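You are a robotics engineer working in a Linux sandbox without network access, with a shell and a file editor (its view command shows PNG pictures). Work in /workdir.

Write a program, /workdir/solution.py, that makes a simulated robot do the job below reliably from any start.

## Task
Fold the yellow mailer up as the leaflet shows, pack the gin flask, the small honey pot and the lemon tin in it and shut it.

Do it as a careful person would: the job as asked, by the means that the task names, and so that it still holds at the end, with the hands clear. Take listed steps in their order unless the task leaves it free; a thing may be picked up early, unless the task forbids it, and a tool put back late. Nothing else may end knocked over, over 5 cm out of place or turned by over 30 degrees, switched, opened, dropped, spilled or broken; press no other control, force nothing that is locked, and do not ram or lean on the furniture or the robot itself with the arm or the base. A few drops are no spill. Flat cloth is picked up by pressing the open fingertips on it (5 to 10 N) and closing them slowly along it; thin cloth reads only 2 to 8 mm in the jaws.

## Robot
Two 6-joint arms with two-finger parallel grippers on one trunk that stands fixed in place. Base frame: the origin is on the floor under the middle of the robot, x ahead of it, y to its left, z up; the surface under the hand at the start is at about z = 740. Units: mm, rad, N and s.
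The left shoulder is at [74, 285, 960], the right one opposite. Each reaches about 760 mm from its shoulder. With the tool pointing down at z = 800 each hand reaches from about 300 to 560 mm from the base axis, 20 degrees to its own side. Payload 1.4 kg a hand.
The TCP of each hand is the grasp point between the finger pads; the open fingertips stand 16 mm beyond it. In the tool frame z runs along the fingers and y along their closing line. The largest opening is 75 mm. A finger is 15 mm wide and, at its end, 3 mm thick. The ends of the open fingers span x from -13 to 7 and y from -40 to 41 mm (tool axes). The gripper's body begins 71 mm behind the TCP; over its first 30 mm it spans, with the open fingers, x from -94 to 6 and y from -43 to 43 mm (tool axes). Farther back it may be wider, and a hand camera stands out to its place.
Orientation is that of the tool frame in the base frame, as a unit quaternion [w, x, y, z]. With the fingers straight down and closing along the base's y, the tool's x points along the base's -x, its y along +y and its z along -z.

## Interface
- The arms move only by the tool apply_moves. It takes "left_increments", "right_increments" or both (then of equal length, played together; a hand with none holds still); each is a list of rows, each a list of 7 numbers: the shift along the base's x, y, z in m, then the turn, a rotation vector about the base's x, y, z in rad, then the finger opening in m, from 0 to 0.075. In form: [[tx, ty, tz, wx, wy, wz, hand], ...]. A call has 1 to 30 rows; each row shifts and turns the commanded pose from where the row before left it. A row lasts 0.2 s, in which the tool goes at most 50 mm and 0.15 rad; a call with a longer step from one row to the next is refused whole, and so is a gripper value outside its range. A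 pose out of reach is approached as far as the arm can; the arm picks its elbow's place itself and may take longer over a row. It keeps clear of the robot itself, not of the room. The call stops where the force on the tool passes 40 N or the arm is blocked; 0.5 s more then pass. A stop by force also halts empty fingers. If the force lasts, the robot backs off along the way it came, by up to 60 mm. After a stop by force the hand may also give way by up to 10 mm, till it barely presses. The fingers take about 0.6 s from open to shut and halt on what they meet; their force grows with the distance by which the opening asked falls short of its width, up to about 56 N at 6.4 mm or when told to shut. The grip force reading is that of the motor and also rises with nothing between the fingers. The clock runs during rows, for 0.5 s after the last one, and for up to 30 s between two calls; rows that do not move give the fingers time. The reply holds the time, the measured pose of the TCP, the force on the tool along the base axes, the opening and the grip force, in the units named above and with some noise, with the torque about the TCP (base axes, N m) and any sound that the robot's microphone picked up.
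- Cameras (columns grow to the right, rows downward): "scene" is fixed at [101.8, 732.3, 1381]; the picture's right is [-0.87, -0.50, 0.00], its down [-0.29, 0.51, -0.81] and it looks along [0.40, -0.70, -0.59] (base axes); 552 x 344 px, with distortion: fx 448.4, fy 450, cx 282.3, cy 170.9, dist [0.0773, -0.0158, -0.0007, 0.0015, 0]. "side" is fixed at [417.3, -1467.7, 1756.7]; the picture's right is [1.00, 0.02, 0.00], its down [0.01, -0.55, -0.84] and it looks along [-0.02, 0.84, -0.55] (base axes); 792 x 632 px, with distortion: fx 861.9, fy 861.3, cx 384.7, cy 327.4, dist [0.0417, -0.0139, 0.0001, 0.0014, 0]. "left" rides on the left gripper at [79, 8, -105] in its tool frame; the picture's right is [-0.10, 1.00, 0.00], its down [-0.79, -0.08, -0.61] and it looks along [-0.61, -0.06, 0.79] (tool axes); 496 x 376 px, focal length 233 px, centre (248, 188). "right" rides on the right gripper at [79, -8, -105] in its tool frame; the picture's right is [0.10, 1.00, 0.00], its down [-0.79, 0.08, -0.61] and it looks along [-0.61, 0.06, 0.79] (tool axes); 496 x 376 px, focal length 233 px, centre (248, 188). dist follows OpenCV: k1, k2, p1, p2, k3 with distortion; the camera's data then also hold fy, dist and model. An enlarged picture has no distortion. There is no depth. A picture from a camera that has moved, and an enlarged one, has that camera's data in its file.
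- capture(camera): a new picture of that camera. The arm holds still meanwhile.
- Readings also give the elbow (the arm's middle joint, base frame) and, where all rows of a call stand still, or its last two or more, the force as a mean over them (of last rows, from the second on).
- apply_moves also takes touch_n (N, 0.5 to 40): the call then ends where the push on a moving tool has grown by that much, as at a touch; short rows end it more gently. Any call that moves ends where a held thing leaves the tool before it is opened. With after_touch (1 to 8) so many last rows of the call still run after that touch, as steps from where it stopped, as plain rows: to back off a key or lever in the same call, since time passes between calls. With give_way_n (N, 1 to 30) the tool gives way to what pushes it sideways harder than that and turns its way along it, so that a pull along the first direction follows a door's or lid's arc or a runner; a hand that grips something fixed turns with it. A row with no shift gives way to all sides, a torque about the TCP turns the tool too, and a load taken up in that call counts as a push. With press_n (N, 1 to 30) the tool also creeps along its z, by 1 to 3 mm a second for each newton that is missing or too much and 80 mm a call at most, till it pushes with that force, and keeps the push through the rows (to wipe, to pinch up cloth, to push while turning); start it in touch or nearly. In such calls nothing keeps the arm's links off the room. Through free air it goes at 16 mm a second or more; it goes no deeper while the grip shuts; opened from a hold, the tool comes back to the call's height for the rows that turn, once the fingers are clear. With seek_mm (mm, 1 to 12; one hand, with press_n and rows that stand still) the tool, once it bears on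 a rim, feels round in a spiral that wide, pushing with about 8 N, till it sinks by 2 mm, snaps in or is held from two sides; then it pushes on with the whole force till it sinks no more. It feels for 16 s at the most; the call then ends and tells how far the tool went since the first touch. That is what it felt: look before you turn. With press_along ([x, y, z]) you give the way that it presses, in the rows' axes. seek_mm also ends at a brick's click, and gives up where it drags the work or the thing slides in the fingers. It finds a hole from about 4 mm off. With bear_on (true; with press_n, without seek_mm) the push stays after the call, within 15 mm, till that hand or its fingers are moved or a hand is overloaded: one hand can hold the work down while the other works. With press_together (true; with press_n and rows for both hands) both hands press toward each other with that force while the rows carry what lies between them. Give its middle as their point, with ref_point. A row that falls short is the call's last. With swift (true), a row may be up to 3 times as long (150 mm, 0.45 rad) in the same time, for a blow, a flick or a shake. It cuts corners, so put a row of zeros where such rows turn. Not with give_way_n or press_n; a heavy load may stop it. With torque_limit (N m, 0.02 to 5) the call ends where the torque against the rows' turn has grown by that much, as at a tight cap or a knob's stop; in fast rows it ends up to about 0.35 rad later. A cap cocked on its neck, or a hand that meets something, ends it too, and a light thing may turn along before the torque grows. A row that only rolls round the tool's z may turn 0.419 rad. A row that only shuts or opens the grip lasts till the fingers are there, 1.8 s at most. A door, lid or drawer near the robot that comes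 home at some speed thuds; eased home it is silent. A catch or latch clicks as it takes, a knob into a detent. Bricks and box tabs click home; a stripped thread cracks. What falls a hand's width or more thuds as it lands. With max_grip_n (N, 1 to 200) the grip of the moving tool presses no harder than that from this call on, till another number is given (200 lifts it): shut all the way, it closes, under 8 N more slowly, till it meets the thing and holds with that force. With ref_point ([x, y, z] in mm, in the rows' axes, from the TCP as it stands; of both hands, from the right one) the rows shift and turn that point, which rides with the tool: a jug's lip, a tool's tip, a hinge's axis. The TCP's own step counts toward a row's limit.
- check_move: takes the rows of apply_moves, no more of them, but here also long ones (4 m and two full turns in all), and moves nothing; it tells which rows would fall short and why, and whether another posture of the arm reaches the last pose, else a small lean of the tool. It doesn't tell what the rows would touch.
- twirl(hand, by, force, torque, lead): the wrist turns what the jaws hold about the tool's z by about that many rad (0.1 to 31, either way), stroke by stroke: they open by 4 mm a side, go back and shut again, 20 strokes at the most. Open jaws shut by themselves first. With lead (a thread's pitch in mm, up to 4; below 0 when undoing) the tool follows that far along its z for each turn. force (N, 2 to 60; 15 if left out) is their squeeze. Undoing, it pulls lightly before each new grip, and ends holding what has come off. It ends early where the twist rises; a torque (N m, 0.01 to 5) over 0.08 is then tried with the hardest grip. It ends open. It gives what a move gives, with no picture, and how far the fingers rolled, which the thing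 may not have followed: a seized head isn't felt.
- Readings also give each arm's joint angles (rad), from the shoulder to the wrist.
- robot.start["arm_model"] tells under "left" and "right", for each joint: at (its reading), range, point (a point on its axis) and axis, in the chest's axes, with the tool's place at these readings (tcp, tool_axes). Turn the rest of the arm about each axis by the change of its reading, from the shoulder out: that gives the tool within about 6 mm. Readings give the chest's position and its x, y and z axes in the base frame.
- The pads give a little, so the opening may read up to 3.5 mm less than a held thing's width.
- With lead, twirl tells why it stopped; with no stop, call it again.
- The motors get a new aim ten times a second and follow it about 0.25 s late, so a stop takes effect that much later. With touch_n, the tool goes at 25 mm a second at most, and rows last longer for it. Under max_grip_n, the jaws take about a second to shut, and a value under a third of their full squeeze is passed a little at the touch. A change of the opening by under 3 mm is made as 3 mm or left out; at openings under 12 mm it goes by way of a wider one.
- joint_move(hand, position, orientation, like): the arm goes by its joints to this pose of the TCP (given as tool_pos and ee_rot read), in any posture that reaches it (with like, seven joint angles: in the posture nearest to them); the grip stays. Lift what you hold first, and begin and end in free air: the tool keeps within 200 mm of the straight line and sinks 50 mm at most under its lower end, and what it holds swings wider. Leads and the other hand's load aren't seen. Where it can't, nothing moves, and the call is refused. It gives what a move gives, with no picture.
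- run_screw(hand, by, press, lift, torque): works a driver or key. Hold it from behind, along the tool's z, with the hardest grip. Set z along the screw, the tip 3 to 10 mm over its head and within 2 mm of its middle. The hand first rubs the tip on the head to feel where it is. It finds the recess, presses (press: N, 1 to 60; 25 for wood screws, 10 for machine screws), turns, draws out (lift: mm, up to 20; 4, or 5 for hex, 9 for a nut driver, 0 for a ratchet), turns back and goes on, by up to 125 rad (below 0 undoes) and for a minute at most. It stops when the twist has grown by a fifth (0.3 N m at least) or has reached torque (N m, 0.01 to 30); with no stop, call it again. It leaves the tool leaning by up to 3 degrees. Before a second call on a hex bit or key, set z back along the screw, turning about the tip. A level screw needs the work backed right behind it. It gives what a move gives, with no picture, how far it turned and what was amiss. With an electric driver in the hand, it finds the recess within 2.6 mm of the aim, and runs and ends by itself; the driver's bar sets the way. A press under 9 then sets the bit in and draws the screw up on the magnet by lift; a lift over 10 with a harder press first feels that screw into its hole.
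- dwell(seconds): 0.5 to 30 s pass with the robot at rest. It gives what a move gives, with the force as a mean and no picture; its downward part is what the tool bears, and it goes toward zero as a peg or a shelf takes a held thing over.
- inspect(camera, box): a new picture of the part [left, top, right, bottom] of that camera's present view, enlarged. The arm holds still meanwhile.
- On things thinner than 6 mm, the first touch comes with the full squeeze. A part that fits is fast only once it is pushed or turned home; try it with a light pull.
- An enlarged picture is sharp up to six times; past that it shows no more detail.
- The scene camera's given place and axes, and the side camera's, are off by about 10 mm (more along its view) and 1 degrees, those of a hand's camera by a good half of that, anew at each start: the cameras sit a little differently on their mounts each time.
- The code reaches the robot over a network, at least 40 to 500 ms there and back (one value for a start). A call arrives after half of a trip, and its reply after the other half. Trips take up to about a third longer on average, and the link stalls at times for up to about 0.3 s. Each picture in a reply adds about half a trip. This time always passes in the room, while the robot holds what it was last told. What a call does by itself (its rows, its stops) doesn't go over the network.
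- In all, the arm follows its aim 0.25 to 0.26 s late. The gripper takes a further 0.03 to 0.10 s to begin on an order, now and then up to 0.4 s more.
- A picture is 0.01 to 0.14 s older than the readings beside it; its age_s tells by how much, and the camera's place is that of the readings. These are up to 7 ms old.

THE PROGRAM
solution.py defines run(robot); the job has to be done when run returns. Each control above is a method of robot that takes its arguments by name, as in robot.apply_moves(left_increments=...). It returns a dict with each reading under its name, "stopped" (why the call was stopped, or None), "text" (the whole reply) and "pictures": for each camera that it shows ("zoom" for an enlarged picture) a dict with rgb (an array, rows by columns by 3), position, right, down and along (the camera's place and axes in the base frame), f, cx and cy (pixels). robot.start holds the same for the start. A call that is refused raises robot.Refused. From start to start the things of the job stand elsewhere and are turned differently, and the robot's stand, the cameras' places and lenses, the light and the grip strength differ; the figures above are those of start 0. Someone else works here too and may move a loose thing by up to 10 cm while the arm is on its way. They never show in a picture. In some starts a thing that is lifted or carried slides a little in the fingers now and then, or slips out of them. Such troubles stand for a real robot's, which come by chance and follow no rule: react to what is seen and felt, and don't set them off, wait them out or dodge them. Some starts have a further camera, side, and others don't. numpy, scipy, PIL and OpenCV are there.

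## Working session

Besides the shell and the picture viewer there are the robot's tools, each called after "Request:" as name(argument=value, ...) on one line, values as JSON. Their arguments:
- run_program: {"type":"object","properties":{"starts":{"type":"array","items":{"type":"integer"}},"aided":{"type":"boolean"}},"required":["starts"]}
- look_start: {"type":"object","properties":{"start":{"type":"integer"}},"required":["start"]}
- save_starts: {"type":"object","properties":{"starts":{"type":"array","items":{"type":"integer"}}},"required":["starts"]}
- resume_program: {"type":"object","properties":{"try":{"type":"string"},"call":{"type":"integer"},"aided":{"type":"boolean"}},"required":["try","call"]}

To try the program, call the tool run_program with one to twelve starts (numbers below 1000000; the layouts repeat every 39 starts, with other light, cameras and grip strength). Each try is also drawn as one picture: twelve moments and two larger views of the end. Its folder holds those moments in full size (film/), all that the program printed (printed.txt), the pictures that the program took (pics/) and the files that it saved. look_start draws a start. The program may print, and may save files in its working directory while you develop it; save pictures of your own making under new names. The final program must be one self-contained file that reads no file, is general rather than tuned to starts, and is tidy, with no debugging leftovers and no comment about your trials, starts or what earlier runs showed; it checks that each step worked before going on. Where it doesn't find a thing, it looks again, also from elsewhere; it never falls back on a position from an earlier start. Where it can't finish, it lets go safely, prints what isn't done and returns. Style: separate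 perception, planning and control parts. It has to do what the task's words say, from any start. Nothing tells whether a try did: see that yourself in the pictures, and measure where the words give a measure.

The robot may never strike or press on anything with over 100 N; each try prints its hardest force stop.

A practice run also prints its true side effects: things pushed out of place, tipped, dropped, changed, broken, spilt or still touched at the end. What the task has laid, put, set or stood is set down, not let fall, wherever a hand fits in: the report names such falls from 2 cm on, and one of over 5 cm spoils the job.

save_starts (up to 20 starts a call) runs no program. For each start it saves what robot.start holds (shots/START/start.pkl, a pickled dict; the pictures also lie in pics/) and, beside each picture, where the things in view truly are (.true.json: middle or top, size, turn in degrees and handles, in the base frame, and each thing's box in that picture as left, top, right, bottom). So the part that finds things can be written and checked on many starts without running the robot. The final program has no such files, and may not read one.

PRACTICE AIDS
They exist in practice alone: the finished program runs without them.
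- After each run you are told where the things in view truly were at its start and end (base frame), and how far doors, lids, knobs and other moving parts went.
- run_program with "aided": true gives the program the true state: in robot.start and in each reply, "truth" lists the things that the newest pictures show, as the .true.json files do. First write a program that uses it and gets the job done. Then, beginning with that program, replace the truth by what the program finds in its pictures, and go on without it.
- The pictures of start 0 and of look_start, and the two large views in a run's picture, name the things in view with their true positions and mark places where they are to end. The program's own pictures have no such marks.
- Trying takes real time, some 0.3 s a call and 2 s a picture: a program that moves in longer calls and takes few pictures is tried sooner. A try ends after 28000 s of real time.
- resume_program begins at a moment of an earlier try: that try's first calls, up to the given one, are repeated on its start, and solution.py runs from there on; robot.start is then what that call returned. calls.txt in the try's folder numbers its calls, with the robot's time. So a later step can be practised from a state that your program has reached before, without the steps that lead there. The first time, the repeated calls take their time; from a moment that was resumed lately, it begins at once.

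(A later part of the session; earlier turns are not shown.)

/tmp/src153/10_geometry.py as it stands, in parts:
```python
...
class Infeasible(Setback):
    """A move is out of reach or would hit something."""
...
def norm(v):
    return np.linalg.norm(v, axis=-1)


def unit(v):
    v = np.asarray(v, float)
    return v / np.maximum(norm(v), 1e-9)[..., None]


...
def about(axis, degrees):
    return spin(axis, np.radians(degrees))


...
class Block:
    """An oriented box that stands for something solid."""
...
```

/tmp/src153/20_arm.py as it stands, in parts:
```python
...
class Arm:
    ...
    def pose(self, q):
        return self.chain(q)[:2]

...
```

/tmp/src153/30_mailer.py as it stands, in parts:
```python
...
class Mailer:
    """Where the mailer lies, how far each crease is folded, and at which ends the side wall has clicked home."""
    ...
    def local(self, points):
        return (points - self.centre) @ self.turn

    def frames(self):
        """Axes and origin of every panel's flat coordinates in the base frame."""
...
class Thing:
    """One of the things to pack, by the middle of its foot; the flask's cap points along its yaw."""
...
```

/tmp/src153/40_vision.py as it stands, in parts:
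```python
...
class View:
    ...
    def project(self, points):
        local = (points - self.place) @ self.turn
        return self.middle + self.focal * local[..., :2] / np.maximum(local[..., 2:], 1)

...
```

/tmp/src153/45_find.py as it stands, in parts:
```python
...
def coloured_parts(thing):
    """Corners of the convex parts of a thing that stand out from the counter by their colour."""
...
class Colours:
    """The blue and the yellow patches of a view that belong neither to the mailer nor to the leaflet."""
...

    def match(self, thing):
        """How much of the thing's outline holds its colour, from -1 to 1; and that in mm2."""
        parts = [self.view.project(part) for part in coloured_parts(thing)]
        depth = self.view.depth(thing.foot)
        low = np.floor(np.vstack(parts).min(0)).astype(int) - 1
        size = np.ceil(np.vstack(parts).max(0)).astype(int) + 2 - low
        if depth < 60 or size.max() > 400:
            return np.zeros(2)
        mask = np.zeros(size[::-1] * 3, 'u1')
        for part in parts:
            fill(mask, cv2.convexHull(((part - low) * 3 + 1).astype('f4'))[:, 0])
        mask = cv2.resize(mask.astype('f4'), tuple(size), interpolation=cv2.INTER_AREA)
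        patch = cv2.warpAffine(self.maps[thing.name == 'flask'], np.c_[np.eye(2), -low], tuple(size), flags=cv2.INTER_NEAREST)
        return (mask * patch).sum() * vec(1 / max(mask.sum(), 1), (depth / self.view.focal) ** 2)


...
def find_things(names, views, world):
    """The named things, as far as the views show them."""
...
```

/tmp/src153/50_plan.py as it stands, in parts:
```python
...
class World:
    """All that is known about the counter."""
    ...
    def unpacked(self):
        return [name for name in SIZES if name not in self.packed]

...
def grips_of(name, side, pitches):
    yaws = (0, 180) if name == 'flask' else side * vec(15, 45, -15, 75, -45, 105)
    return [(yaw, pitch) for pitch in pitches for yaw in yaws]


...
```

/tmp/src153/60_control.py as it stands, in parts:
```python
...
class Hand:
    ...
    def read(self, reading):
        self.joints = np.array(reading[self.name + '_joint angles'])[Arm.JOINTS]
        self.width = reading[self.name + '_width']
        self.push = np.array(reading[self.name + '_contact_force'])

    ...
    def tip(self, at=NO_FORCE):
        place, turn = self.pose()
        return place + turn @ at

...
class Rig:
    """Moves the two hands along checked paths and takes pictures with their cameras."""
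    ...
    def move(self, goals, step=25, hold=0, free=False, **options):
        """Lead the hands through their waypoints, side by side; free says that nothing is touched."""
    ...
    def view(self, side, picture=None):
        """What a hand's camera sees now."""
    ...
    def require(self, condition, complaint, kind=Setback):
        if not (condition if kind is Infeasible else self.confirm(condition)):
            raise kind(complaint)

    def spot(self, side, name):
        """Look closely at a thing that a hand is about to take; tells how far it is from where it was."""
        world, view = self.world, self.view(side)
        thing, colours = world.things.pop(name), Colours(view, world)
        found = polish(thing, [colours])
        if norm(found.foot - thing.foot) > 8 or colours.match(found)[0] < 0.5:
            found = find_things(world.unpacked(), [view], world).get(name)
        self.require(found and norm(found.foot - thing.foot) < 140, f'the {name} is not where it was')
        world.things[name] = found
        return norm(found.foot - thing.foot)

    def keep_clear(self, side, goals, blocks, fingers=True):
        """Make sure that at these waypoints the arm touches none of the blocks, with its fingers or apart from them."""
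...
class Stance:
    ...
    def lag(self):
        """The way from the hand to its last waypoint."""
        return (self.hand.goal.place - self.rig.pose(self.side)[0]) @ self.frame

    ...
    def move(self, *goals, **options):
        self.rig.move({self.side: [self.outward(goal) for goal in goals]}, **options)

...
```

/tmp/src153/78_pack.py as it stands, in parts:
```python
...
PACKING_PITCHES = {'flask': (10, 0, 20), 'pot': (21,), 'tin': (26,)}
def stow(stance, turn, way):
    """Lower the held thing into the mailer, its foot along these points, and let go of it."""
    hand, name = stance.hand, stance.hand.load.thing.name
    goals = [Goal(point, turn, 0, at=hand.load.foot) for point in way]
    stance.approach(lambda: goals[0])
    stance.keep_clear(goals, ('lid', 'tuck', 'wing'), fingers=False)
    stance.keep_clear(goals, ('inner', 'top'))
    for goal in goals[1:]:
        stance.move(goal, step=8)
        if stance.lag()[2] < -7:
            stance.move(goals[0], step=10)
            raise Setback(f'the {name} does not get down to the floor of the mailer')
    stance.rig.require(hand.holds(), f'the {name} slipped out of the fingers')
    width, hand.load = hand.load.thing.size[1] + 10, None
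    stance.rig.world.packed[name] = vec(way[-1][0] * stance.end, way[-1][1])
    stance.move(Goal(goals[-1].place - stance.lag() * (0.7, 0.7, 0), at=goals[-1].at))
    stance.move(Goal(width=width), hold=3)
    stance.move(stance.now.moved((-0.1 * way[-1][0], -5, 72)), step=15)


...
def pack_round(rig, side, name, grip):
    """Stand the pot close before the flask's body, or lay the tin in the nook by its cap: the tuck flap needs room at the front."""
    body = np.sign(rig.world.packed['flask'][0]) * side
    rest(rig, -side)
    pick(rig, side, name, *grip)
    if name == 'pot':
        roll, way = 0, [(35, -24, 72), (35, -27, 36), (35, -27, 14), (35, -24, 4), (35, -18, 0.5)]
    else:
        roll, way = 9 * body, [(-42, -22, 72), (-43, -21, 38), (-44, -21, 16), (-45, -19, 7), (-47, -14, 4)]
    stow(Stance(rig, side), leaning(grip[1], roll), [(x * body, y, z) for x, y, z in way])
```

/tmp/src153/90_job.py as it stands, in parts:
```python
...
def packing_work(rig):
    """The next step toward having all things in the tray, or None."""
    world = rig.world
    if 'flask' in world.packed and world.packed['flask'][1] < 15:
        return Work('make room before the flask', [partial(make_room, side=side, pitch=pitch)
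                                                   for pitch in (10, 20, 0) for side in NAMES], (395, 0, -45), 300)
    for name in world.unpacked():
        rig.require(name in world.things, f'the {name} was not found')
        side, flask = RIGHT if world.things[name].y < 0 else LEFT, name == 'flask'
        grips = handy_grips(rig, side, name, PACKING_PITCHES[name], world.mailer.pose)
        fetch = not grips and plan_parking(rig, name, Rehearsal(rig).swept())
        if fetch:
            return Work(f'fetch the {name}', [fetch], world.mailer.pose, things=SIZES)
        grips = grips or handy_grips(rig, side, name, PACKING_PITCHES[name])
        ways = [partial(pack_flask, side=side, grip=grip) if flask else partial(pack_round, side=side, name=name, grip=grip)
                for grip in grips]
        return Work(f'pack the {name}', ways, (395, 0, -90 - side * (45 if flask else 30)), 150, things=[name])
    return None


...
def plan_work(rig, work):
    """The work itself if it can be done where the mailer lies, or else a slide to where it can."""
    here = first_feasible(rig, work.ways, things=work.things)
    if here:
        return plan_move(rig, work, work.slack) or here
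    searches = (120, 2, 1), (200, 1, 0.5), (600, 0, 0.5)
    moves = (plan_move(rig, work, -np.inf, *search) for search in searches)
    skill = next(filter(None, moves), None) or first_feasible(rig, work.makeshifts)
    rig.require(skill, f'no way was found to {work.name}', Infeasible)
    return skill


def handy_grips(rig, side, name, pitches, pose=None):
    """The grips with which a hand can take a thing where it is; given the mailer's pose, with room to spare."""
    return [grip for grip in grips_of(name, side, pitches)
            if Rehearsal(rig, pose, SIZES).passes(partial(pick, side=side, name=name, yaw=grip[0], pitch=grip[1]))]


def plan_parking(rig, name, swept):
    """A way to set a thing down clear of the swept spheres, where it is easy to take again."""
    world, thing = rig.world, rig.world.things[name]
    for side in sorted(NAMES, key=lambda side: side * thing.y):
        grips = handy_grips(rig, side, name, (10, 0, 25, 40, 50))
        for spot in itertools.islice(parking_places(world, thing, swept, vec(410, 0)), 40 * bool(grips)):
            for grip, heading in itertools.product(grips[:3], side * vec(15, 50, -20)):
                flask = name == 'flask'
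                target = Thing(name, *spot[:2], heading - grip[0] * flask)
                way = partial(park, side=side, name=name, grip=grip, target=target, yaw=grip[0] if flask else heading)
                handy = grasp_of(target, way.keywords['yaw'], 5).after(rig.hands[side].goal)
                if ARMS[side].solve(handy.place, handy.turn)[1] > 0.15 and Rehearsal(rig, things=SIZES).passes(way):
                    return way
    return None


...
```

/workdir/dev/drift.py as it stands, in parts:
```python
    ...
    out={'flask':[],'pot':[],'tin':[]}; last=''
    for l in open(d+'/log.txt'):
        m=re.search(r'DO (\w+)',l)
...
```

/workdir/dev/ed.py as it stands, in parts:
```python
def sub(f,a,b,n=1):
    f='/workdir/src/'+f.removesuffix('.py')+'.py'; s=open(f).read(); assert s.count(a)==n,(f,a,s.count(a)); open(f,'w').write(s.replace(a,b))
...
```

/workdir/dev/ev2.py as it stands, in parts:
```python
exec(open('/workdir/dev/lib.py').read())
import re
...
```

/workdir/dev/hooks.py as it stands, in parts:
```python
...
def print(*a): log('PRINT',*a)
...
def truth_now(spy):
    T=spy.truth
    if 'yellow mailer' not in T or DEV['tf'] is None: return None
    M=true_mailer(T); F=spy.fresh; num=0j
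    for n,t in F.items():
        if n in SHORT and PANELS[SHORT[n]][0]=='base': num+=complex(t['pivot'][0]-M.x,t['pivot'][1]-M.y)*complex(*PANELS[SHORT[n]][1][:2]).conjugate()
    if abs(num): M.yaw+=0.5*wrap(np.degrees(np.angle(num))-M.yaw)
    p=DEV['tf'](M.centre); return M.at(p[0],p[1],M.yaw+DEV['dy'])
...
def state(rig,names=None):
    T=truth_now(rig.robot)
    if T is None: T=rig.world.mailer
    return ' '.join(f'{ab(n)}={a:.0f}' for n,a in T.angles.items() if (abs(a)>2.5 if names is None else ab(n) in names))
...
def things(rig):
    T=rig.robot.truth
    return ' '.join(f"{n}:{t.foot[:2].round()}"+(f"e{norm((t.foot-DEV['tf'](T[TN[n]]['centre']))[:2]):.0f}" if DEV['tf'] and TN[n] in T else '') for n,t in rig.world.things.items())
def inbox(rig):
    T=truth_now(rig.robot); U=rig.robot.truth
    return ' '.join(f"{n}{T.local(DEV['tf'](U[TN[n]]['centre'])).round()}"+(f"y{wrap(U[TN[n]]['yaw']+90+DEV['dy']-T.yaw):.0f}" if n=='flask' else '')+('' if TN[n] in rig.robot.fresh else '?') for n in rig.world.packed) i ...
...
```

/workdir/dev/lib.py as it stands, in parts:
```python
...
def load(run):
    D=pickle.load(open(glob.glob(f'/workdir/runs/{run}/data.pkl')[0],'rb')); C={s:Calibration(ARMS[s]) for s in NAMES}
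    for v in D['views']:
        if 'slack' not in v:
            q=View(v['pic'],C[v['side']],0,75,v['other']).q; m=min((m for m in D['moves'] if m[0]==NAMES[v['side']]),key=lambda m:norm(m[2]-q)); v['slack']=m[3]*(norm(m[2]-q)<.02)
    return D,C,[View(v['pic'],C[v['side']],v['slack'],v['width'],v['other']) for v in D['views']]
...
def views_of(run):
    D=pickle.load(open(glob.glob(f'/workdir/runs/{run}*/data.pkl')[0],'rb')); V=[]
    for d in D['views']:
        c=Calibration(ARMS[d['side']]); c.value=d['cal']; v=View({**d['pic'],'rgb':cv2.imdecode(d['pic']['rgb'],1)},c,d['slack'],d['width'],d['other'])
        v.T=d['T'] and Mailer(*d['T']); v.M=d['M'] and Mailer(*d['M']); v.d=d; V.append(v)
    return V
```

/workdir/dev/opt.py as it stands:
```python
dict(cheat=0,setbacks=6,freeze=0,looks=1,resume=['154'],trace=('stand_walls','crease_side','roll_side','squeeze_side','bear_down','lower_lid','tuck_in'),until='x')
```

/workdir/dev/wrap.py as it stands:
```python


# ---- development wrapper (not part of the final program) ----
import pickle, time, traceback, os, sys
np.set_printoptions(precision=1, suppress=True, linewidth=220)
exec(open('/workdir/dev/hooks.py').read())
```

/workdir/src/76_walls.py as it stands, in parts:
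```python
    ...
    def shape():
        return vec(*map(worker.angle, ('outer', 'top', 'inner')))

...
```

```bash
cd /workdir; cat > /tmp/a.py <<'E'
import sys,pickle,glob,re
exec(open('/workdir/dev/lib.py').read())
np.set_printoptions(precision=0,suppress=True,linewidth=200)
for d in sorted(glob.glob('runs/154_start*')):
    D=pickle.load(open(d+'/data.pkl','rb')); L=open(d+'/log.txt').read()
    m=re.findall(r'(\d+) DO pack_round s=(-?1) n=tin g=\[(.*?)\]',L)
    if not m: continue
    n=int(m[-1][0]); v=[v for v in D['views'] if v['n']>n and 'stow' in v['who']][0]; R=about(Z,v['T'][2])
    cs=[c for c in D['cmd'] if c[0]>v['n'] and c[-1]=='stow'][:9]
    lk=[l for l in L.split('\n') if 'look stow' in l][-1]
    print(d[-3:],n,m[-1][1:],lk[lk.find(' q'):lk.find(' d[')],lk[lk.find('err'):][:20],*[c[8]@R for c in cs if not c[2]][1:6])
E
python3 /tmp/a.py; sed -n 254,400p src/50_plan.py
```

```text
195 459 ('1', '15. 26.')  q0.97/201 err[ 1.3 -0.6  0.3]  [ 1. -2. -2.] [ 1. -1. -3.] [ 2.  3. -4.] [ 1.  2. -4.] [ 1.  2. -4.]
196 451 ('1', '15. 26.')  q0.95/134 err[ 0.5 -0.5 -0.7]  [-3. -0.  1.] [-3.  1.  0.] [ 0.  1. -3.] [-0.  1. -2.] [-0.  1. -3.]
197 465 ('1', '15. 26.')  q0.93/188 err[3.2 1.2 0.5]  [ 0.  1. -1.] [ 0.  1. -1.] [-0.  3. -1.] [ 0.  2. -1.] [ 1.  2. -1.]
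198 490 ('1', '15. 26.')  q0.92/164 err[ 3.  -0.8  1.3]  [-0. -1. -2.] [ 0. -1. -2.] [ 1.  2. -3.] [-1.  2. -2.]
199 483 ('1', '15. 26.')  q0.89/184 err[ 3.6  1.9 -0.1]  [ 1. -0.  1.] [ 1. -1. -0.] [ 3.  4. -2.] [ 1.  1. -2.]
201 492 ('1', '15. 26.')  q0.91/140 err[-2.3 -1.  -0.5]  [-0. -2. -1.] [-3. -1.  1.] [-1.  2. -1.] [ 2.  0. -1.] [ 0.  0. -0.]
202 509 ('1', '15. 26.')  q0.94/192 err[2.2 1.9 0.4]  [ 0. -0.  1.] [ 1. -0. -3.] [ 2.  3. -3.] [ 1.  2. -3.] [ 1.  2. -2.]
203 453 ('1', '15. 26.')  q0.89/151 err[1.1 1.2 0.9]  [-1.  0.  1.] [0. 0. 1.] [ 2.  5. -2.] [ 0.  2. -2.]
204 432 ('1', '15. 26.')  q0.89/186 err[ 0.6 -0.7  0.2]  [1. 2. 0.] [-2. -0.  2.] [-1.  2. -2.] [-1.  1. -1.] [ 1.  1. -2.]
205 447 ('1', '45. 26.')  q0.93/171 err[ 0.9 -0.7  1.1]  [ 0.  0. -1.] [-0.  1. -0.] [ 0.  1. -0.] [-0.  0. -0.] [ 0.  1. -1.]
206 483 ('1', '15. 26.')  q0.87/171 err[ 0.2 -0.1  1.1]  [ 1.  1. -1.] [1. 1. 1.] [ 3.  5. -2.] [ 1.  2. -2.] [ 2.  3. -2.]
class Goal:
    """A waypoint of a hand; what is left out stays. at is the point of the hand that goes to place."""
    place: np.ndarray = None
    turn: np.ndarray = None
    width: float = None
    force: np.ndarray = None
    at: np.ndarray = None

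    def __post_init__(self):
        for name in ('place', 'force', 'at'):
            if getattr(self, name) is not None:
                setattr(self, name, np.asarray(getattr(self, name), float))

    def after(self, last):
        """This waypoint in full, for the point between the fingertips."""
        turn = last.turn if self.turn is None else self.turn
        place = last.place if self.place is None else self.place - (0 if self.at is None else turn @ self.at)
        return Goal(place, turn, last.width if self.width is None else self.width,
                    last.force if self.force is None else self.force)

    def moved(self, shift, **changes):
        return replace(self, place=self.place + shift, **changes)

    def back(self, distance, **changes):
        """The same waypoint, drawn back along the fingers."""
        return self.moved(-distance * self.turn[:, 2], **changes)

    def swung(self, point, axis, degrees, **changes):
        turn = about(axis, degrees)
        return replace(self, place=point + turn @ (self.place - point), turn=turn @ self.turn, **changes)


NO_FORCE = np.zeros(3)


def resting(side):
    return Goal((320, -300 * side, 950), tool(0, 10), OPEN, NO_FORCE)


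def facing(yaw=0, pitch=0, roll=0):
    """As tool, for a hand that faces the lid."""
    return tool(yaw + 90, pitch, roll)


def leaning(pitch, roll):
    return about(Y, roll) @ facing(0, pitch)


def on_panel(name, angles, point, along, camera, **rest):
    """Fingertips at a point of a panel's flat coordinates, with the fingers and the camera in its plane."""
    turn, origin = folded(name, angles)
    return Goal(origin + turn @ vec(*point), turn @ axes(vec(*along, 0), vec(*camera, 0)), **rest)


def outside_of(name, angles, point, gap=CARD / 2):
    """A point just off a panel's outer face, and the direction that folds the panel further."""
    turn, origin = folded(name, angles)
    return origin + turn @ vec(*point, -gap), turn[:, 2]


def round_crease(crease, y, angle, radius, inward=0., onward=0., gap=0., **rest):
    """A fingertip on an arc about a crease along y, pushing toward the crease and along the arc."""
    out, ahead = vec(cos(angle), 0, sin(angle)), vec(-sin(angle), 0, cos(angle))
    return Goal(vec(crease, y, 0) + radius * out - gap * ahead, force=onward * ahead - inward * out, **rest)


def on_ear(wall, rise, fold, pitch, along=26, up=24):
    """A pinch on the upright ear of the front (-1) or back (1) wall, which has risen by some degrees."""
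    place = (90 + up * cos(fold), wall * (54 + along * cos(rise) - up * sin(rise)), along * sin(rise) + up * cos(rise))
    return Goal(place, facing(0, pitch), 30, at=-2 * Z)


def on_front_wall(rise, x, slant, width=None):
    """A pinch on the front wall's free edge, with the hand slanted toward the wall's end."""
    return on_panel('front', {'front': rise}, (x, -96, 0), (-sin(slant), cos(slant)), (1, 0), width=width)


def on_inner_wall(outer, top, inner, radius, gap=CARD / 2):
    return outside_of('innerR', {'outerR': outer, 'topR': top, 'innerR': inner}, (158.2 + radius, 0), gap)


def outer_tip_at(place, roll, width, **rest):
    """The outer finger's lowest corner at a place beside the middle of a side wall."""
    return Goal(np.asarray(place) - 4 * Y, leaning(35, roll), width, at=(5, -width / 2, 0), **rest)


def astride_wall(outer, inner, **rest):
    """The outer fingertip at one place and the inner one at another."""
    span = inner - np.asarray(outer)
    return outer_tip_at(outer, bearing(-span[0], span[2]), norm(span), **rest)



def on_wing(fold, lid=0, twist=None, at=(100, 176), slant=62, **rest):
    """A pinch on a wing, from above and outside; twist is the fold that the hand is turned for, if another."""
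    def pinch(angle):
        return on_panel('wingR', {'back': 90, 'lid': lid, 'wingR': angle}, (*at, 0),
                        (-sin(slant), -cos(slant)), (cos(slant), -sin(slant)), **rest)

    return replace(pinch(fold), turn=pinch(fold if twist is None else twist).turn)


def round_flap(fold, radius):
    """A fingertip's place on the outer face of a flap of the lid: beyond its crease, and ahead of the lid."""
    return max(-28, radius * cos(fold) + CARD / 2 * sin(fold)), radius * sin(fold) - CARD / 2 * cos(fold) + 3 * max(0, -cos(fold))


def round_wing(fold, lid, behind, **rest):
    """One fingertip on the outer face of a folding wing, and the other so far behind the lid."""
    beyond, ahead = round_flap(fold, 34)
    return on_panel('lid', {'back': 90, 'lid': lid}, (82 + beyond, 172, (ahead - behind) / 2),
                    (-sin(66), -cos(66)), (cos(66), -sin(66)), width=ahead + behind, **rest)


def on_tuck(fold, lid, twist=None, **rest):
    """A pinch on the tuck flap, as on_wing."""
    def pinch(angle):
        return on_panel('tuck', {'back': 90, 'lid': lid, 'tuck': angle}, (38, 248, 0),
                        (-cos(70), -sin(70)), (sin(70), -cos(70)), **rest)

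    return replace(pinch(fold), turn=pinch(fold if twist is None else twist).turn)


def behind_lid(lid, along, gap, slant, tilt, width, **rest):
    """The rear fingertip just off the lid's outer face; the fingers slant toward its middle and tilt away from its plane."""
    angles = {'back': 90, 'lid': lid}
    attitude = about(X, lid + 90 - tilt) @ axes(vec(-sin(slant), -cos(slant), 0), vec(cos(slant), -sin(slant), 0))
    return Goal(outside_of('lid', angles, (0, along), gap)[0], attitude, width, at=(5, -width / 2, 0), **rest)


def round_tuck(fold, lid, behind, slant, tilt, **rest):
    """One fingertip on the outer face of the folding tuck flap, and the other so far behind the lid."""
    beyond, ahead = round_flap(fold, 39)
    width = (ahead + behind) / cos(tilt)
    return behind_lid(lid, 216.7 + beyond - width * sin(tilt), behind, slant, tilt, width, **rest)


def hold_tuck(lid, slant, tilt, **rest):
    """The tuck flap folded well past square, between a fingertip and the lid."""
    return behind_lid(lid, 200 - 36.4 * sin(tilt), CARD / 2, slant, tilt, 36.4, **rest)


def on_lid(lid, gap=CARD / 2, weight=0., x=30):
    """Shut fingers on the lid near its front edge, bearing down on it."""
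    place, _ = outside_of('lid', {'back': 90, 'lid': lid}, (x, 192), gap + 3 * cos(lid))
    return Goal(place, facing(90, 35), 0, -weight * Z, 4 * X)
```

```bash
cd /workdir; cat dev/truth.py | cut -c1-200; grep "DO \(twist\|pack_round\|shut\|fold\)" runs/154_start197/log.txt runs/154_start198/log.txt runs/154_start199/log.txt| cut -c1-90; python3 - <<'E'
import pickle
d=pickle.load(open('/workdir/runs/154_start197/data.pkl','rb'))
print(d['world']['truth']['yellow mailer']); print(d['world']['truth']['lemon tin'])
E
cat build.sh
```

```text
LONG={'front':'front wall','back':'back wall','lid':'lid','tuck':'tuck flap'}
for _s,_k in ENDS.items():
    _n=NAMES[_s]; LONG.update({'front ear'+_k:_n+' front ear','back ear'+_k:_n+' back ear','outer'+_k:_n+' outer wall','top'+_k:_n+' wall top','inner'+_k:_n+' inner wall','wing'+_k:_n+' lid wing'})
SHORT={'yellow mailer '+v:k for k,v in LONG.items()}
TN={'flask':'gin flask','pot':'small honey pot','tin':'lemon tin'}
def true_mailer(T,flat=False):
    m=T['yellow mailer']; M=Mailer(*m['centre'][:2],m['yaw']); M.angles.update({SHORT[n]:t['now'] for n,t in T.items() if n in SHORT})
    if flat:
        a=np.array([complex(*PANELS[SHORT[n]][1][:2]) for n in T if n in SHORT and 'ear' not in n and 'wing' not in n]+[0]); b=np.array([complex(*t['pivot'][:2]) for n,t in T.items() if n in SHORT and
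        r=((b-b.mean())*(a-a.mean()).conj()).sum(); r/=abs(r); c=b.mean()-r*a.mean(); return M.at(c.real,c.imag,np.degrees(np.angle(r)))
    return M
def draw(v,M,k=1.5,blocks=(),col=(0,0,255)):
    im=cv2.resize((255*(v.rgb[:,:,::-1]/255)**.8).astype('u1'),None,fx=k,fy=k,interpolation=cv2.INTER_CUBIC)
    L=lambda P,c:v.depth(P).min()>10 and cv2.polylines(im,[(((v.project(P)+.5)*k-.5)*16).astype('i4')],True,c,1,cv2.LINE_AA,4)
    for P in (M.outlines() if M else []): L(P,col)
    for b in blocks:
        c=b.corners()
        for f in([0,1,3,2],[4,5,7,6],[0,1,5,4],[2,3,7,6]): L(c[f],(255,0,0))
    cv2.drawContours(im,cv2.findContours(cv2.resize((v.seen<.5).astype('u1'),None,fx=k,fy=k),cv2.RETR_LIST,cv2.CHAIN_APPROX_NONE)[0],-1,(0,200,0),1); return im
def sheet(ims,n=3,f='/workdir/v/a.png'):
    L=list(ims)+[0*ims[0]]*(-len(ims)%n); cv2.imwrite(f,np.vstack([np.hstack(L[i:i+n]) for i in range(0,len(L),n)]))
def marks(fit,v,k=1.5):
    im=draw(v,None,k); px,n,J,noise=fit.card_edges(v,fit.mailer.frames())
    if len(px):
        o=v.steps(px,n,2+2*noise)
        for p,a in zip(px,o): cv2.circle(im,tuple(((p+.5)*k-.5).round().astype(int)),1,(0,0,255) if not abs(a)<2 else (255,0,0),-1)
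    return im
runs/154_start197/log.txt:438 DO pack_round s=1 n=pot g=[45. 21.] 0.1s
runs/154_start197/log.txt:465 DO pack_round s=1 n=tin g=[15. 26.] 0.1s
runs/154_start197/log.txt:508 DO twist_wings  0.1s
runs/154_start197/log.txt:528 DO twist_tuck s=1 0.1s
runs/154_start197/log.txt:550 DO fold_wing s=1 0.1s
runs/154_start197/log.txt:573 DO fold_wing s=-1 0.1s
runs/154_start197/log.txt:596 DO shut_lid s=1 s=35 t=14 0.2s
runs/154_start198/log.txt:463 DO pack_round s=1 n=pot g=[45. 21.] 0.1s
runs/154_start198/log.txt:490 DO pack_round s=1 n=tin g=[15. 26.] 0.1s
runs/154_start198/log.txt:536 DO twist_wings  0.1s
runs/154_start198/log.txt:555 DO twist_tuck s=1 0.1s
runs/154_start198/log.txt:578 DO fold_wing s=1 0.1s
runs/154_start198/log.txt:603 DO fold_wing s=-1 0.1s
runs/154_start198/log.txt:623 DO shut_lid s=1 s=35 t=14 0.2s
runs/154_start199/log.txt:454 DO pack_round s=1 n=pot g=[15. 21.] 0.1s
runs/154_start199/log.txt:483 DO pack_round s=1 n=tin g=[15. 26.] 0.1s
runs/154_start199/log.txt:529 DO twist_wings  0.1s
runs/154_start199/log.txt:549 DO twist_tuck s=1 0.1s
runs/154_start199/log.txt:569 DO fold_wing s=1 0.1s
runs/154_start199/log.txt:589 DO fold_wing s=-1 0.1s
runs/154_start199/log.txt:612 DO shut_lid s=1 s=35 t=14 0.2s
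{'name': 'yellow mailer', 'centre': [406.0, -7.0, 741.0], 'size': [186.0, 108.0, 3.0], 'yaw': -93.0, 'tilt': 0, 'foot_top_z': [740.0, 743.0]}
{'name': 'lemon tin', 'centre': [381.0, -52.0, 752.0], 'size': [52.0, 52.0, 19.0], 'yaw': 117.0, 'tilt': 0, 'foot_top_z': [743.0, 762.0]}
#!/bin/bash
cd /workdir; cat src/*.py > solution.py
[ "$1" = final ] || cat dev/wrap.py >> solution.py
python3 -c "import ast;ast.parse(open('solution.py').read())"
```

```bash
cd /workdir; cp -r src /tmp/src154; cat > /tmp/e.py <<'E'
exec(open('/workdir/dev/ed.py').read())
sub('78_pack.py',"if stance.lag()[2] < -7:\n            stance.move(goals[0]","if stance.lag()[2] < -13:\n            stance.move(goals[0]")
sub('78_pack.py',"(-45, -19, 7), (-47, -14, 4)]","(-46, -17, 7), (-48, -7, 4)]")
sub('90_job.py',"(10, 0, 25, 40, 50))","(10, 0, 25, 40, 50, -10, -20, -35))")
sub('90_job.py',"grips = grips or handy_grips(rig, side, name, PACKING_PITCHES[name])","grips = grips or handy_grips(rig, side, name, PACKING_PITCHES[name]) or grips_of(name, side, PACKING_PITCHES[name])")
sub('90_job.py',"""    rig.require(skill, f'no way was found to {work.name}', Infeasible)
    return skill
""","""    if skill:
        return skill
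    for name in work.things:
        rig.world.things.pop(name, None)
    raise Infeasible(f'no way was found to {work.name}')
""")
sub('90_job.py',"""or else a slide to where it can.\"\"\"""","""or else a slide to where it can.

    If there is neither, the things that it concerns are to be looked for afresh.
    \"\"\"""")
sub('45_find.py',"""    def match(self, thing):""","""    def frames(self, thing):
        \"\"\"Whether the picture holds all of a thing, with some counter round it.\"\"\"
        points = np.vstack(coloured_parts(thing))
        pixels = self.view.project(points + 12 * unit((points - thing.foot) * [1, 1, 0]))
        return (pixels > 0).all() and (pixels < self.open.shape[::-1]).all()

    def match(self, thing):""")
sub('60_control.py',"""            found = find_things(world.unpacked(), [view], world).get(name)
        self.require(found and norm(found.foot - thing.foot) < 140, f'the {name} is not where it was')
        world.things[name] = found
        return norm(found.foot - thing.foot)
""","""            found = find_things(world.unpacked(), [view], world).get(name)
        moved = norm(found.foot - thing.foot) if found else np.inf
        self.require(moved < (140 if found and colours.frames(found) else 20), f'the {name} is not where it was')
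        world.things[name] = found
        return moved
""")
E
python3 /tmp/e.py; cat > dev/extra.py <<'E'
_send=Rig.send
def send(s,rows,options):
    st=[f.name for f in traceback.extract_stack()]
    who=[n for n in ('twist_wings','twist_tuck','fold_wing','shut_lid') if n in st]
    if not who or 'travel' in st: return _send(s,rows,options)
    n=len(next(iter(rows.values()))); k=4 if who[0].startswith('twist') and 'together' in st else 30
    for a in range(0,n,k):
        stop=_send(s,{side:r[a:a+k] for side,r in rows.items()},options)
        U=s.robot.truth; m=U['yellow mailer']; line=f"{m['centre']} y{m['yaw']} t{m['tilt']} "+inbox(s)
        if line!=DEV.get('line'): log('    ~',s.robot.n,who[0],[x for x in st if x in('together','pinch','release','approach','follow','lower_lid','tuck_in')][-1:],line,state(s,('lid','tuck','wR')),'' if 'yellow mailer' in s.robot.fresh else 'STALE')
        DEV['line']=line
        if stop: return stop
Rig.send=send
E
echo "dict(cheat=0,setbacks=1,freeze=1,looks=1,resume=['154'],trace=(),until='x',extra=1)" > dev/opt.py; ./build.sh
cat > /tmp/a.py <<'E'
exec(open('/workdir/dev/lib.py').read())
V=views_of('154_start200'); v=V[92]
D=pickle.load(open('/workdir/runs/154_start200/data.pkl','rb')); d=D['world']
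w=World(Mailer(*d['mailer']),{},[Block(**b) for b in d['fixtures']],d['counter'],{})
c=Colours(v,w); print(c.frames(Thing('flask',302,166,9)), Colours(V[88],w).frames(Thing('flask',294,249,194)))
E
python3 /tmp/a.py
```

```text
False True
```

Request:
resume_program(try="154_start198", call=490, aided=true)

```text
start 198: the program ran to its end; ended at 1571 s after 191 calls; force stops 0; side effects: none; picture: runs/155_start198/film.png
truly, at the start (base frame, mm): yellow mailer middle [313.0, -54.0, 741.0], turned -86.0 degrees; gin flask middle [350.0, 309.0, 751.0], turned -67.0 degrees; yellow mailer inside top [317.0, -54.0, 743.0], turned -86.0 degrees; small honey pot middle [252.0, -378.0, 756.0], turned 10.0 degrees; lemon tin middle [386.0, -423.0, 749.0], turned 128.0 degrees; yellow mailer left outer wall middle [305.0, 68.0, 741.0], turned to -0.0 degrees (shut 90.0, open 0.0); yellow mailer left front ear middle [224.0, 54.0, 741.0], turned to -0.0 degrees (shut 90.0, open 0.0); yellow mailer left wall top middle [303.0, 100.0, 741.0], turned to 0.0 degrees (shut 90.0, open 0.0); yellow mailer front wall middle [230.0, -60.0, 741.0], turned to 0.0 degrees (shut 90.0, open 0.0); yellow mailer left inner wall middle [301.0, 132.0, 741.0], turned to 0.0 degrees (shut 90.0, open 0.0); yellow mailer left back ear middle [387.0, 64.0, 741.0], turned to 0.0 degrees (shut 90.0, open 0.0); yellow mailer back wall middle [396.0, -49.0, 741.0], turned to -0.0 degrees (shut 90.0, open 0.0); yellow mailer right inner wall middle [325.0, -241.0, 741.0], turned to 0.0 degrees (shut 90.0, open 0.0); yellow mailer left lid wing middle [471.0, 59.0, 741.0], turned to 0.0 degrees (shut 90.0, open 0.0); yellow mailer right wall top middle [323.0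, -209.0, 741.0], turned to 0.0 degrees (shut 90.0, open 0.0); yellow mailer right front ear middle [239.0, -173.0, 741.0], turned to -0.0 degrees (shut 90.0, open 0.0)
truly, at the end (base frame, mm): yellow mailer middle [410.0, -9.0, 741.0], turned -89.0 degrees; gin flask middle [435.0, 8.0, 754.0], turned -179.0 degrees; yellow mailer inside top [414.0, -9.0, 743.0], turned -89.0 degrees; small honey pot middle [386.0, 26.0, 759.0], turned -29.0 degrees; lemon tin middle [391.0, -61.0, 752.0], turned 116.0 degrees; yellow mailer left wall top middle [409.0, 81.0, 800.0], turned to 82.3 degrees (shut 90.0, open 0.0); yellow mailer right wall top middle [411.0, -100.0, 800.0], turned to 82.7 degrees (shut 90.0, open 0.0); yellow mailer left front ear middle [379.0, 80.0, 769.0], turned to 89.5 degrees (shut 90.0, open 0.0); yellow mailer right front ear middle [381.0, -100.0, 769.0], turned to 89.5 degrees (shut 90.0, open 0.0); yellow mailer left lid wing middle [410.0, 72.0, 776.0], turned to 92.6 degrees (shut 90.0, open 0.0); yellow mailer left outer wall middle [409.0, 84.0, 771.0], turned to 89.6 degrees (shut 90.0, open 0.0); yellow mailer left inner wall middle [410.0, 77.0, 772.0], turned to 96.9 degrees (shut 90.0, open 0.0); yellow mailer right lid wing middle [412.0, -91.0, 776.0], turned to 91.4 degrees (shut 90.0, open 0.0); yellow mailer right outer wall middle [412.0, -103.0, 771.0], turned to 89.6 degrees (shut 90.0, open 0.0); yellow mailer right inner wall middle [411.0, -96.0, 772.0], turned to 96.6 degrees (shut 90.0, open 0.0); yellow mailer left back ear middle [439.0, 81.0, 769.0], turned to 89.5 degrees (shut 90.0, open 0.0)
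truly, parts that move: yellow mailer left outer wall turns from 90 (shut) to 0 (open) degrees: -0 at the start, -0 to 90.5 on the way, 89.6 at the end; yellow mailer left front ear turns from 90 (shut) to 0 (open) degrees: -0 at the start, -0 to 172 on the way, 89.5 at the end; yellow mailer left wall top turns from 90 (shut) to 0 (open) degrees: 0 at the start, 0 to 99.4 on the way, 82.3 at the end; yellow mailer front wall turns from 90 (shut) to 0 (open) degrees: 0 at the start, 0 to 92.5 on the way, 89.2 at the end; yellow mailer left inner wall turns from 90 (shut) to 0 (open) degrees: 0 at the start, 0 to 105.3 on the way, 96.9 at the end; yellow mailer left back ear turns from 90 (shut) to 0 (open) degrees: 0 at the start, 0 to 172 on the way, 89.5 at the end; yellow mailer back wall turns from 90 (shut) to 0 (open) degrees: -0 at the start, -0.2 to 91.3 on the way, 91.3 at the end; yellow mailer right inner wall turns from 90 (shut) to 0 (open) degrees: 0 at the start, 0 to 106.8 on the way, 96.6 at the end
```

```bash
cd /workdir; grep "~\|DO\|STOCK\|PRINT" runs/155_start198/log.txt | sed 's/\.0//g; s/\. */ /g' | cut -c1-190
```

```text
490 DO pack_round s=1 n=tin g=[15 26 ] 0 1s
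 517 v3 STOCK q0 93 [ 402 -10 -115 ] err[ 2 5 -2 0 3]  | lid=0 tuck=-0 wR=1 wL=1 flask[-17 26 12 ]y-0 pot[-38 -23 18 ] tin[ 48 -23 10 ]
517 DO slide_by_side s=1 e=1 p=46 p=[402 0 -90 ] 0 1s
 536 v7 STOCK q0 96 [403 -3 -91 ] err[ 0 7 -2 3  0 1]  | lid=0 tuck=-0 wR=1 wL=-1 flask[-17 25 12 ]y0 pot[-38 -23 18 ] tin[ 48 -23 10 ]
536 DO twist_wings  0 1s
    ~ 539 twist_wings ['approach'] [409, -6, 741] y-92 t0 flask[-17 25 12 ]y0 pot[-38 -24 18 ] tin[ 48 -23 10 ] lid=0 tuck=-0 wR=1 
    ~ 541 twist_wings ['pinch'] [410, -7, 742] y-92 t0 flask[-17 24 14 ]y0 pot[-39 -23 18 ] tin[ 47 -24 12 ] lid=-0 tuck=-0 wR=12 
    ~ 544 twist_wings ['approach'] [410, -7, 742] y-92 t0 flask[-18 24 12 ]y-0 pot[-39 -23 18 ] tin[ 47 -24 12 ] lid=-0 tuck=-0 wR=12 
    ~ 545 twist_wings ['approach'] [410, -7, 741] y-92 t0 flask[-18 24 12 ]y-0 pot[-39 -23 18 ] tin[ 47 -24 10 ] lid=-0 tuck=-0 wR=12 
    ~ 547 twist_wings ['pinch'] [411, -6, 742] y-92 t0 flask[-17 24 14 ]y0 pot[-38 -24 18 ] tin[ 48 -25 12 ] lid=0 tuck=-0 wR=11 
    ~ 548 twist_wings ['together'] [409, -7, 742] y-92 t0 flask[-18 24 12 ]y0 pot[-38 -24 18 ] tin[ 47 -25 12 ] lid=0 tuck=-0 wR=27 
    ~ 549 twist_wings ['together'] [408, -8, 742] y-92 t0 flask[-18 24 14 ]y0 pot[-39 -24 18 ] tin[ 47 -25 12 ] lid=-0 tuck=-0 wR=44 
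    ~ 550 twist_wings ['together'] [408, -8, 742] y-92 t0 flask[-18 24 14 ]y-0 pot[-38 -24 18 ] tin[ 47 -25 12 ] lid=0 tuck=-0 wR=62 
    ~ 551 twist_wings ['together'] [408, -8, 742] y-91 t0 flask[-17 25 14 ]y0 pot[-39 -24 18 ] tin[ 47 -24 12 ] lid=0 tuck=-0 wR=80 
    ~ 552 twist_wings ['together'] [409, -8, 742] y-92 t0 flask[-17 24 14 ]y-0 pot[-38 -24 18 ] tin[ 48 -24 12 ] lid=0 tuck=-0 wR=77 
    ~ 553 twist_wings ['together'] [409, -9, 742] y-91 t0 flask[-17 25 14 ]y0 pot[-39 -25 18 ] tin[ 47 -25 12 ] lid=-0 tuck=-0 wR=56 
    ~ 554 twist_wings ['release'] [409, -8, 742] y-91 t0 flask[-16 25 14 ]y-0 pot[-38 -25 18 ] tin[ 47 -25 12 ] lid=0 tuck=-0 wR=41 
    ~ 556 twist_wings ['release'] [409, -8, 741] y-91 t0 flask[-16 25 12 ]y-0 pot[-38 -25 18 ] tin[ 47 -25 10 ] lid=0 tuck=-0 wR=41 
 561 v11 STOCK q0 95 [404 -4 -90 ] err[ 0 2 -1 9  0 4]  | lid=0 tuck=-0 wR=41 wL=41 flask[-16 25 12 ]y-0 pot[-38 -25 18 ] tin[ 47 -25 10 ]
561 DO twist_tuck s=1 0 1s
    ~ 566 twist_tuck ['pinch'] [410, -8, 741] y-90 t0 flask[-17 25 12 ]y0 pot[-38 -24 18 ] tin[ 48 -25 10 ] lid=-0 tuck=-0 wR=41 
    ~ 571 twist_tuck ['pinch'] [417, -9, 742] y-88 t0 flask[-16 25 14 ]y1 pot[-34 -24 18 ] tin[ 51 -20 12 ] lid=0 tuck=20 wR=41 
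    ~ 572 twist_tuck ['together'] [414, -7, 742] y-89 t0 flask[-16 24 14 ]y1 pot[-34 -23 18 ] tin[ 52 -20 12 ] lid=-1 tuck=43 wR=41 
    ~ 573 twist_tuck ['together'] [413, -6, 742] y-89 t1 flask[-16 25 14 ]y0 pot[-34 -24 20 ] tin[ 52 -20 12 ] lid=-6 tuck=68 wR=41 
    ~ 574 twist_tuck ['together'] [413, -6, 744] y-90 t1 flask[-16 25 14 ]y1 pot[-34 -23 22 ] tin[ 51 -19 12 ] lid=-10 tuck=94 wR=41 
    ~ 575 twist_tuck ['together'] [412, -7, 742] y-89 t0 flask[-16 25 14 ]y1 pot[-34 -24 18 ] tin[ 52 -20 12 ] lid=1 tuck=60 wR=41 
    ~ 576 twist_tuck ['release'] [412, -7, 742] y-89 t0 flask[-16 25 14 ]y1 pot[-34 -23 18 ] tin[ 52 -20 12 ] lid=0 tuck=46 wR=41 
    ~ 577 twist_tuck ['release'] [412, -7, 742] y-89 t0 flask[-16 24 14 ]y1 pot[-34 -23 18 ] tin[ 52 -20 12 ] lid=0 tuck=46 wR=41 
    ~ 578 twist_tuck ['release'] [412, -7, 741] y-89 t0 flask[-16 24 12 ]y1 pot[-34 -23 18 ] tin[ 52 -20 10 ] lid=0 tuck=46 wR=41 
 584 v15 STOCK q0 86 [406 -3 -88 ] err[ 0 3 -2 5  0 1] wL=46/41 | lid=0 tuck=46 wR=41 wL=41 flask[-16 24 12 ]y1 pot[-34 -23 18 ] tin[ 52 -20 10 ]
584 DO fold_wing s=1 0 1s
    ~ 590 fold_wing ['pinch'] [412, -7, 742] y-89 t0 flask[-17 24 12 ]y0 pot[-35 -24 18 ] tin[ 51 -20 12 ] lid=0 tuck=46 wR=41 
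    ~ 591 fold_wing [] [412, -6, 742] y-89 t0 flask[-16 24 12 ]y0 pot[-34 -24 18 ] tin[ 52 -21 12 ] lid=0 tuck=46 wR=41 
    ~ 595 fold_wing [] [412, -6, 741] y-90 t0 flask[-16 24 12 ]y1 pot[-34 -24 18 ] tin[ 52 -20 10 ] lid=0 tuck=46 wR=41 
    ~ 598 fold_wing [] [412, -6, 742] y-90 t0 flask[-16 24 14 ]y1 pot[-34 -24 18 ] tin[ 52 -20 12 ] lid=-0 tuck=46 wR=157 
    ~ 599 fold_wing ['pinch'] [411, -6, 742] y-90 t0 flask[-17 25 14 ]y1 pot[-35 -23 18 ] tin[ 51 -19 12 ] lid=0 tuck=36 wR=172 
    ~ 600 fold_wing [] [411, -6, 741] y-90 t0 flask[-16 25 12 ]y1 pot[-35 -23 18 ] tin[ 51 -19 10 ] lid=0 tuck=36 wR=92 
 607 v19 STOCK q0 94 [407 -2 -89 ] err[ 0 2 -0 9  0 3]  | lid=-1 tuck=36 wR=92 wL=40 flask[-16 25 12 ]y1 pot[-35 -23 18 ] tin[ 51 -19 10 ]
607 DO fold_wing s=-1 0 1s
    ~ 614 fold_wing ['pinch'] [411, -9, 742] y-89 t0 flask[-18 25 14 ]y0 pot[-36 -24 18 ] tin[ 51 -20 12 ] lid=-1 tuck=36 wR=92 
    ~ 615 fold_wing [] [411, -9, 741] y-89 t0 flask[-18 24 12 ]y0 pot[-36 -24 18 ] tin[ 51 -20 10 ] lid=-1 tuck=36 wR=92 
    ~ 619 fold_wing [] [411, -9, 742] y-89 t0 flask[-18 24 14 ]y0 pot[-36 -23 18 ] tin[ 51 -20 12 ] lid=-0 tuck=36 wR=92 
    ~ 620 fold_wing ['pinch'] [411, -9, 742] y-89 t0 flask[-17 24 14 ]y1 pot[-35 -23 18 ] tin[ 51 -20 12 ] lid=-1 tuck=26 wR=92 
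    ~ 621 fold_wing [] [411, -9, 741] y-89 t0 flask[-18 24 12 ]y1 pot[-35 -23 18 ] tin[ 51 -20 10 ] lid=-1 tuck=26 wR=92 
 628 v23 STOCK q0 94 [406 -5 -88 ] err[-0 2 -1 8  0 5] wL=92/101 | lid=-1 tuck=35 wR=92 wL=101 flask[-18 24 12 ]y1 pot[-35 -23 18 ] tin[ 51 -20 10 ]
628 DO shut_lid s=1 s=35 t=14 0 2s
    ~ 645 shut_lid ['pinch'] [410, -9, 742] y-89 t0 flask[-17 25 14 ]y1 pot[-35 -23 18 ] tin[ 52 -20 12 ] lid=-1 tuck=35 wR=91 
    ~ 651 shut_lid [] [410, -9, 741] y-89 t0 flask[-17 25 12 ]y1 pot[-35 -23 18 ] tin[ 52 -20 10 ] lid=-1 tuck=35 wR=91 
    ~ 654 shut_lid ['follow'] [410, -9, 741] y-89 t0 flask[-17 25 12 ]y0 pot[-35 -23 18 ] tin[ 52 -20 10 ] lid=-1 tuck=47 wR=91 
    ~ 655 shut_lid ['follow'] [410, -9, 741] y-89 t0 flask[-17 25 12 ]y0 pot[-35 -24 18 ] tin[ 52 -20 10 ] lid=-1 tuck=55 wR=91 
    ~ 667 shut_lid ['lower_lid'] [410, -9, 741] y-89 t0 flask[-17 25 12 ]y0 pot[-35 -23 18 ] tin[ 52 -20 10 ] lid=12 tuck=115 wR=91 
    ~ 674 shut_lid ['tuck_in'] [411, -9, 741] y-89 t0 flask[-17 24 12 ]y0 pot[-35 -24 18 ] tin[ 52 -21 10 ] lid=73 tuck=101 wR=91 
    ~ 677 shut_lid ['tuck_in'] [410, -9, 741] y-89 t0 flask[-17 25 12 ]y0 pot[-35 -23 18 ] tin[ 52 -20 10 ] lid=91 tuck=88 wR=91 
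 681 v28 STOCK q0 99 [405 -6 -88 ] err[ 0 8 -1 5 -0 2]  | lid=91 tuck=88 wR=91 wL=93 flask[-17 25 12 ]y0 pot[-35 -23 18 ] tin[ 52 -20 10 ]
PRINT The mailer is folded, packed and shut 
```

```bash
cd /workdir; cat > dev/extra.py <<'E'
_send=Rig.send
def send(s,rows,options):
    st=[f.name for f in traceback.extract_stack()]
    if 'stow' not in st or 'travel' in st: return _send(s,rows,options)
    stop=_send(s,rows,options); U=s.robot.truth; T=truth_now(s.robot); h=s.hands[next(iter(rows))]
    log('    ~',s.robot.n,'box',T.pose.round(),'tip',T.local(h.tip()).round(),'foot',h.load and T.local(h.tip(h.load.foot)).round(),'w',h.width,*[f"{n[0]}{T.local(DEV['tf'](U[TN[n]]['centre'])).round()}t{U[TN[n]].get('tilt')}" for n in TN])
    return stop
Rig.send=send
E
echo "dict(cheat=0,setbacks=1,freeze=1,looks=1,resume=['154'],trace=(),until='crease the wings',extra=1)" > dev/opt.py; ./build.sh
```

```text
(no output)
```

Request:
resume_program(try="154_start198", call=490, aided=true)

```text
start 198: the program ran to its end; ended at 1215 s after 27 calls; force stops 0; side effects: none; picture: runs/156_start198/film.png
truly, at the start (base frame, mm): yellow mailer middle [313.0, -54.0, 741.0], turned -86.0 degrees; gin flask middle [350.0, 309.0, 751.0], turned -67.0 degrees; yellow mailer inside top [317.0, -54.0, 743.0], turned -86.0 degrees; small honey pot middle [252.0, -378.0, 756.0], turned 10.0 degrees; lemon tin middle [386.0, -423.0, 749.0], turned 128.0 degrees; yellow mailer left outer wall middle [305.0, 68.0, 741.0], turned to -0.0 degrees (shut 90.0, open 0.0); yellow mailer left front ear middle [224.0, 54.0, 741.0], turned to -0.0 degrees (shut 90.0, open 0.0); yellow mailer left wall top middle [303.0, 100.0, 741.0], turned to 0.0 degrees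 (shut 90.0, open 0.0); yellow mailer front wall middle [230.0, -60.0, 741.0], turned to 0.0 degrees (shut 90.0, open 0.0); yellow mailer left inner wall middle [301.0, 132.0, 741.0], turned to 0.0 degrees (shut 90.0, open 0.0); yellow mailer left back ear middle [387.0, 64.0, 741.0], turned to 0.0 degrees (shut 90.0, open 0.0); yellow mailer back wall middle [396.0, -49.0, 741.0], turned to -0.0 degrees (shut 90.0, open 0.0); yellow mailer right inner wall middle [325.0, -241.0, 741.0], turned to 0.0 degrees (shut 90.0, open 0.0); yellow mailer left lid wing middle [471.0, 59.0, 741.0], turned to 0.0 degrees (shut 90.0, open 0.0); yellow mailer right wall top middle [323.0, -209.0, 741.0], turned to 0.0 degrees (shut 90.0, open 0.0); yellow mailer right front ear middle [239.0, -173.0, 741.0], turned to -0.0 degrees (shut 90.0, open 0.0)
truly, at the end (base frame, mm): yellow mailer middle [409.0, -13.0, 741.0], turned -117.0 degrees; gin flask middle [439.0, -9.0, 754.0], turned 153.0 degrees; yellow mailer inside top [412.0, -14.0, 743.0], turned -117.0 degrees; small honey pot middle [404.0, 31.0, 759.0], turned -58.0 degrees; lemon tin middle [368.0, -47.0, 752.0], turned 85.0 degrees; yellow mailer right lid wing middle [411.0, -129.0, 853.0], turned to 0.9 degrees (shut 90.0, open 0.0); yellow mailer tuck flap middle [458.0, -38.0, 930.0], turned to -0.0 degrees (shut 90.0, open 0.0); yellow mailer right wall top middle [368.0, -93.0, 800.0], turned to 80.9 degrees (shut 90.0, open 0.0); yellow mailer right outer wall middle [367.0, -96.0, 771.0], turned to 89.6 degrees (shut 90.0, open 0.0); yellow mailer lid middle [458.0, -37.0, 852.0], turned to -0.0 degrees (shut 90.0, open 0.0); yellow mailer right inner wall middle [370.0, -90.0, 772.0], turned to 98.3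 degrees (shut 90.0, open 0.0); yellow mailer left wall top middle [449.0, 68.0, 800.0], turned to 81.3 degrees (shut 90.0, open 0.0); yellow mailer left lid wing middle [503.0, 55.0, 853.0], turned to 1.2 degrees (shut 90.0, open 0.0); yellow mailer left inner wall middle [447.0, 65.0, 772.0], turned to 97.9 degrees (shut 90.0, open 0.0); yellow mailer left outer wall middle [450.0, 71.0, 771.0], turned to 89.6 degrees (shut 90.0, open 0.0); yellow mailer front wall middle [360.0, 12.0, 770.0], turned to 89.4 degrees (shut 90.0, open 0.0)
truly, parts that move: yellow mailer left outer wall turns from 90 (shut) to 0 (open) degrees: -0 at the start, -0 to 89.6 on the way, 89.6 at the end; yellow mailer left front ear turns from 90 (shut) to 0 (open) degrees: -0 at the start, -0 to -0 on the way, -0 at the end; yellow mailer left wall top turns from 90 (shut) to 0 (open) degrees: 0 at the start, 0 to 81.3 on the way, 81.3 at the end; yellow mailer front wall turns from 90 (shut) to 0 (open) degrees: 0 at the start, 0 to 89.4 on the way, 89.4 at the end; yellow mailer left inner wall turns from 90 (shut) to 0 (open) degrees: 0 at the start, 0 to 97.9 on the way, 97.9 at the end; yellow mailer left back ear turns from 90 (shut) to 0 (open) degrees: 0 at the start, 0 to 89.5 on the way, 89.5 at the end; yellow mailer back wall turns from 90 (shut) to 0 (open) degrees: -0 at the start, -0 to 89.5 on the way, 89.5 at the end; yellow mailer right inner wall turns from 90 (shut) to 0 (open) degrees: 0 at the start, 0 to 98.3 on the way, 98.3 at the end
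```

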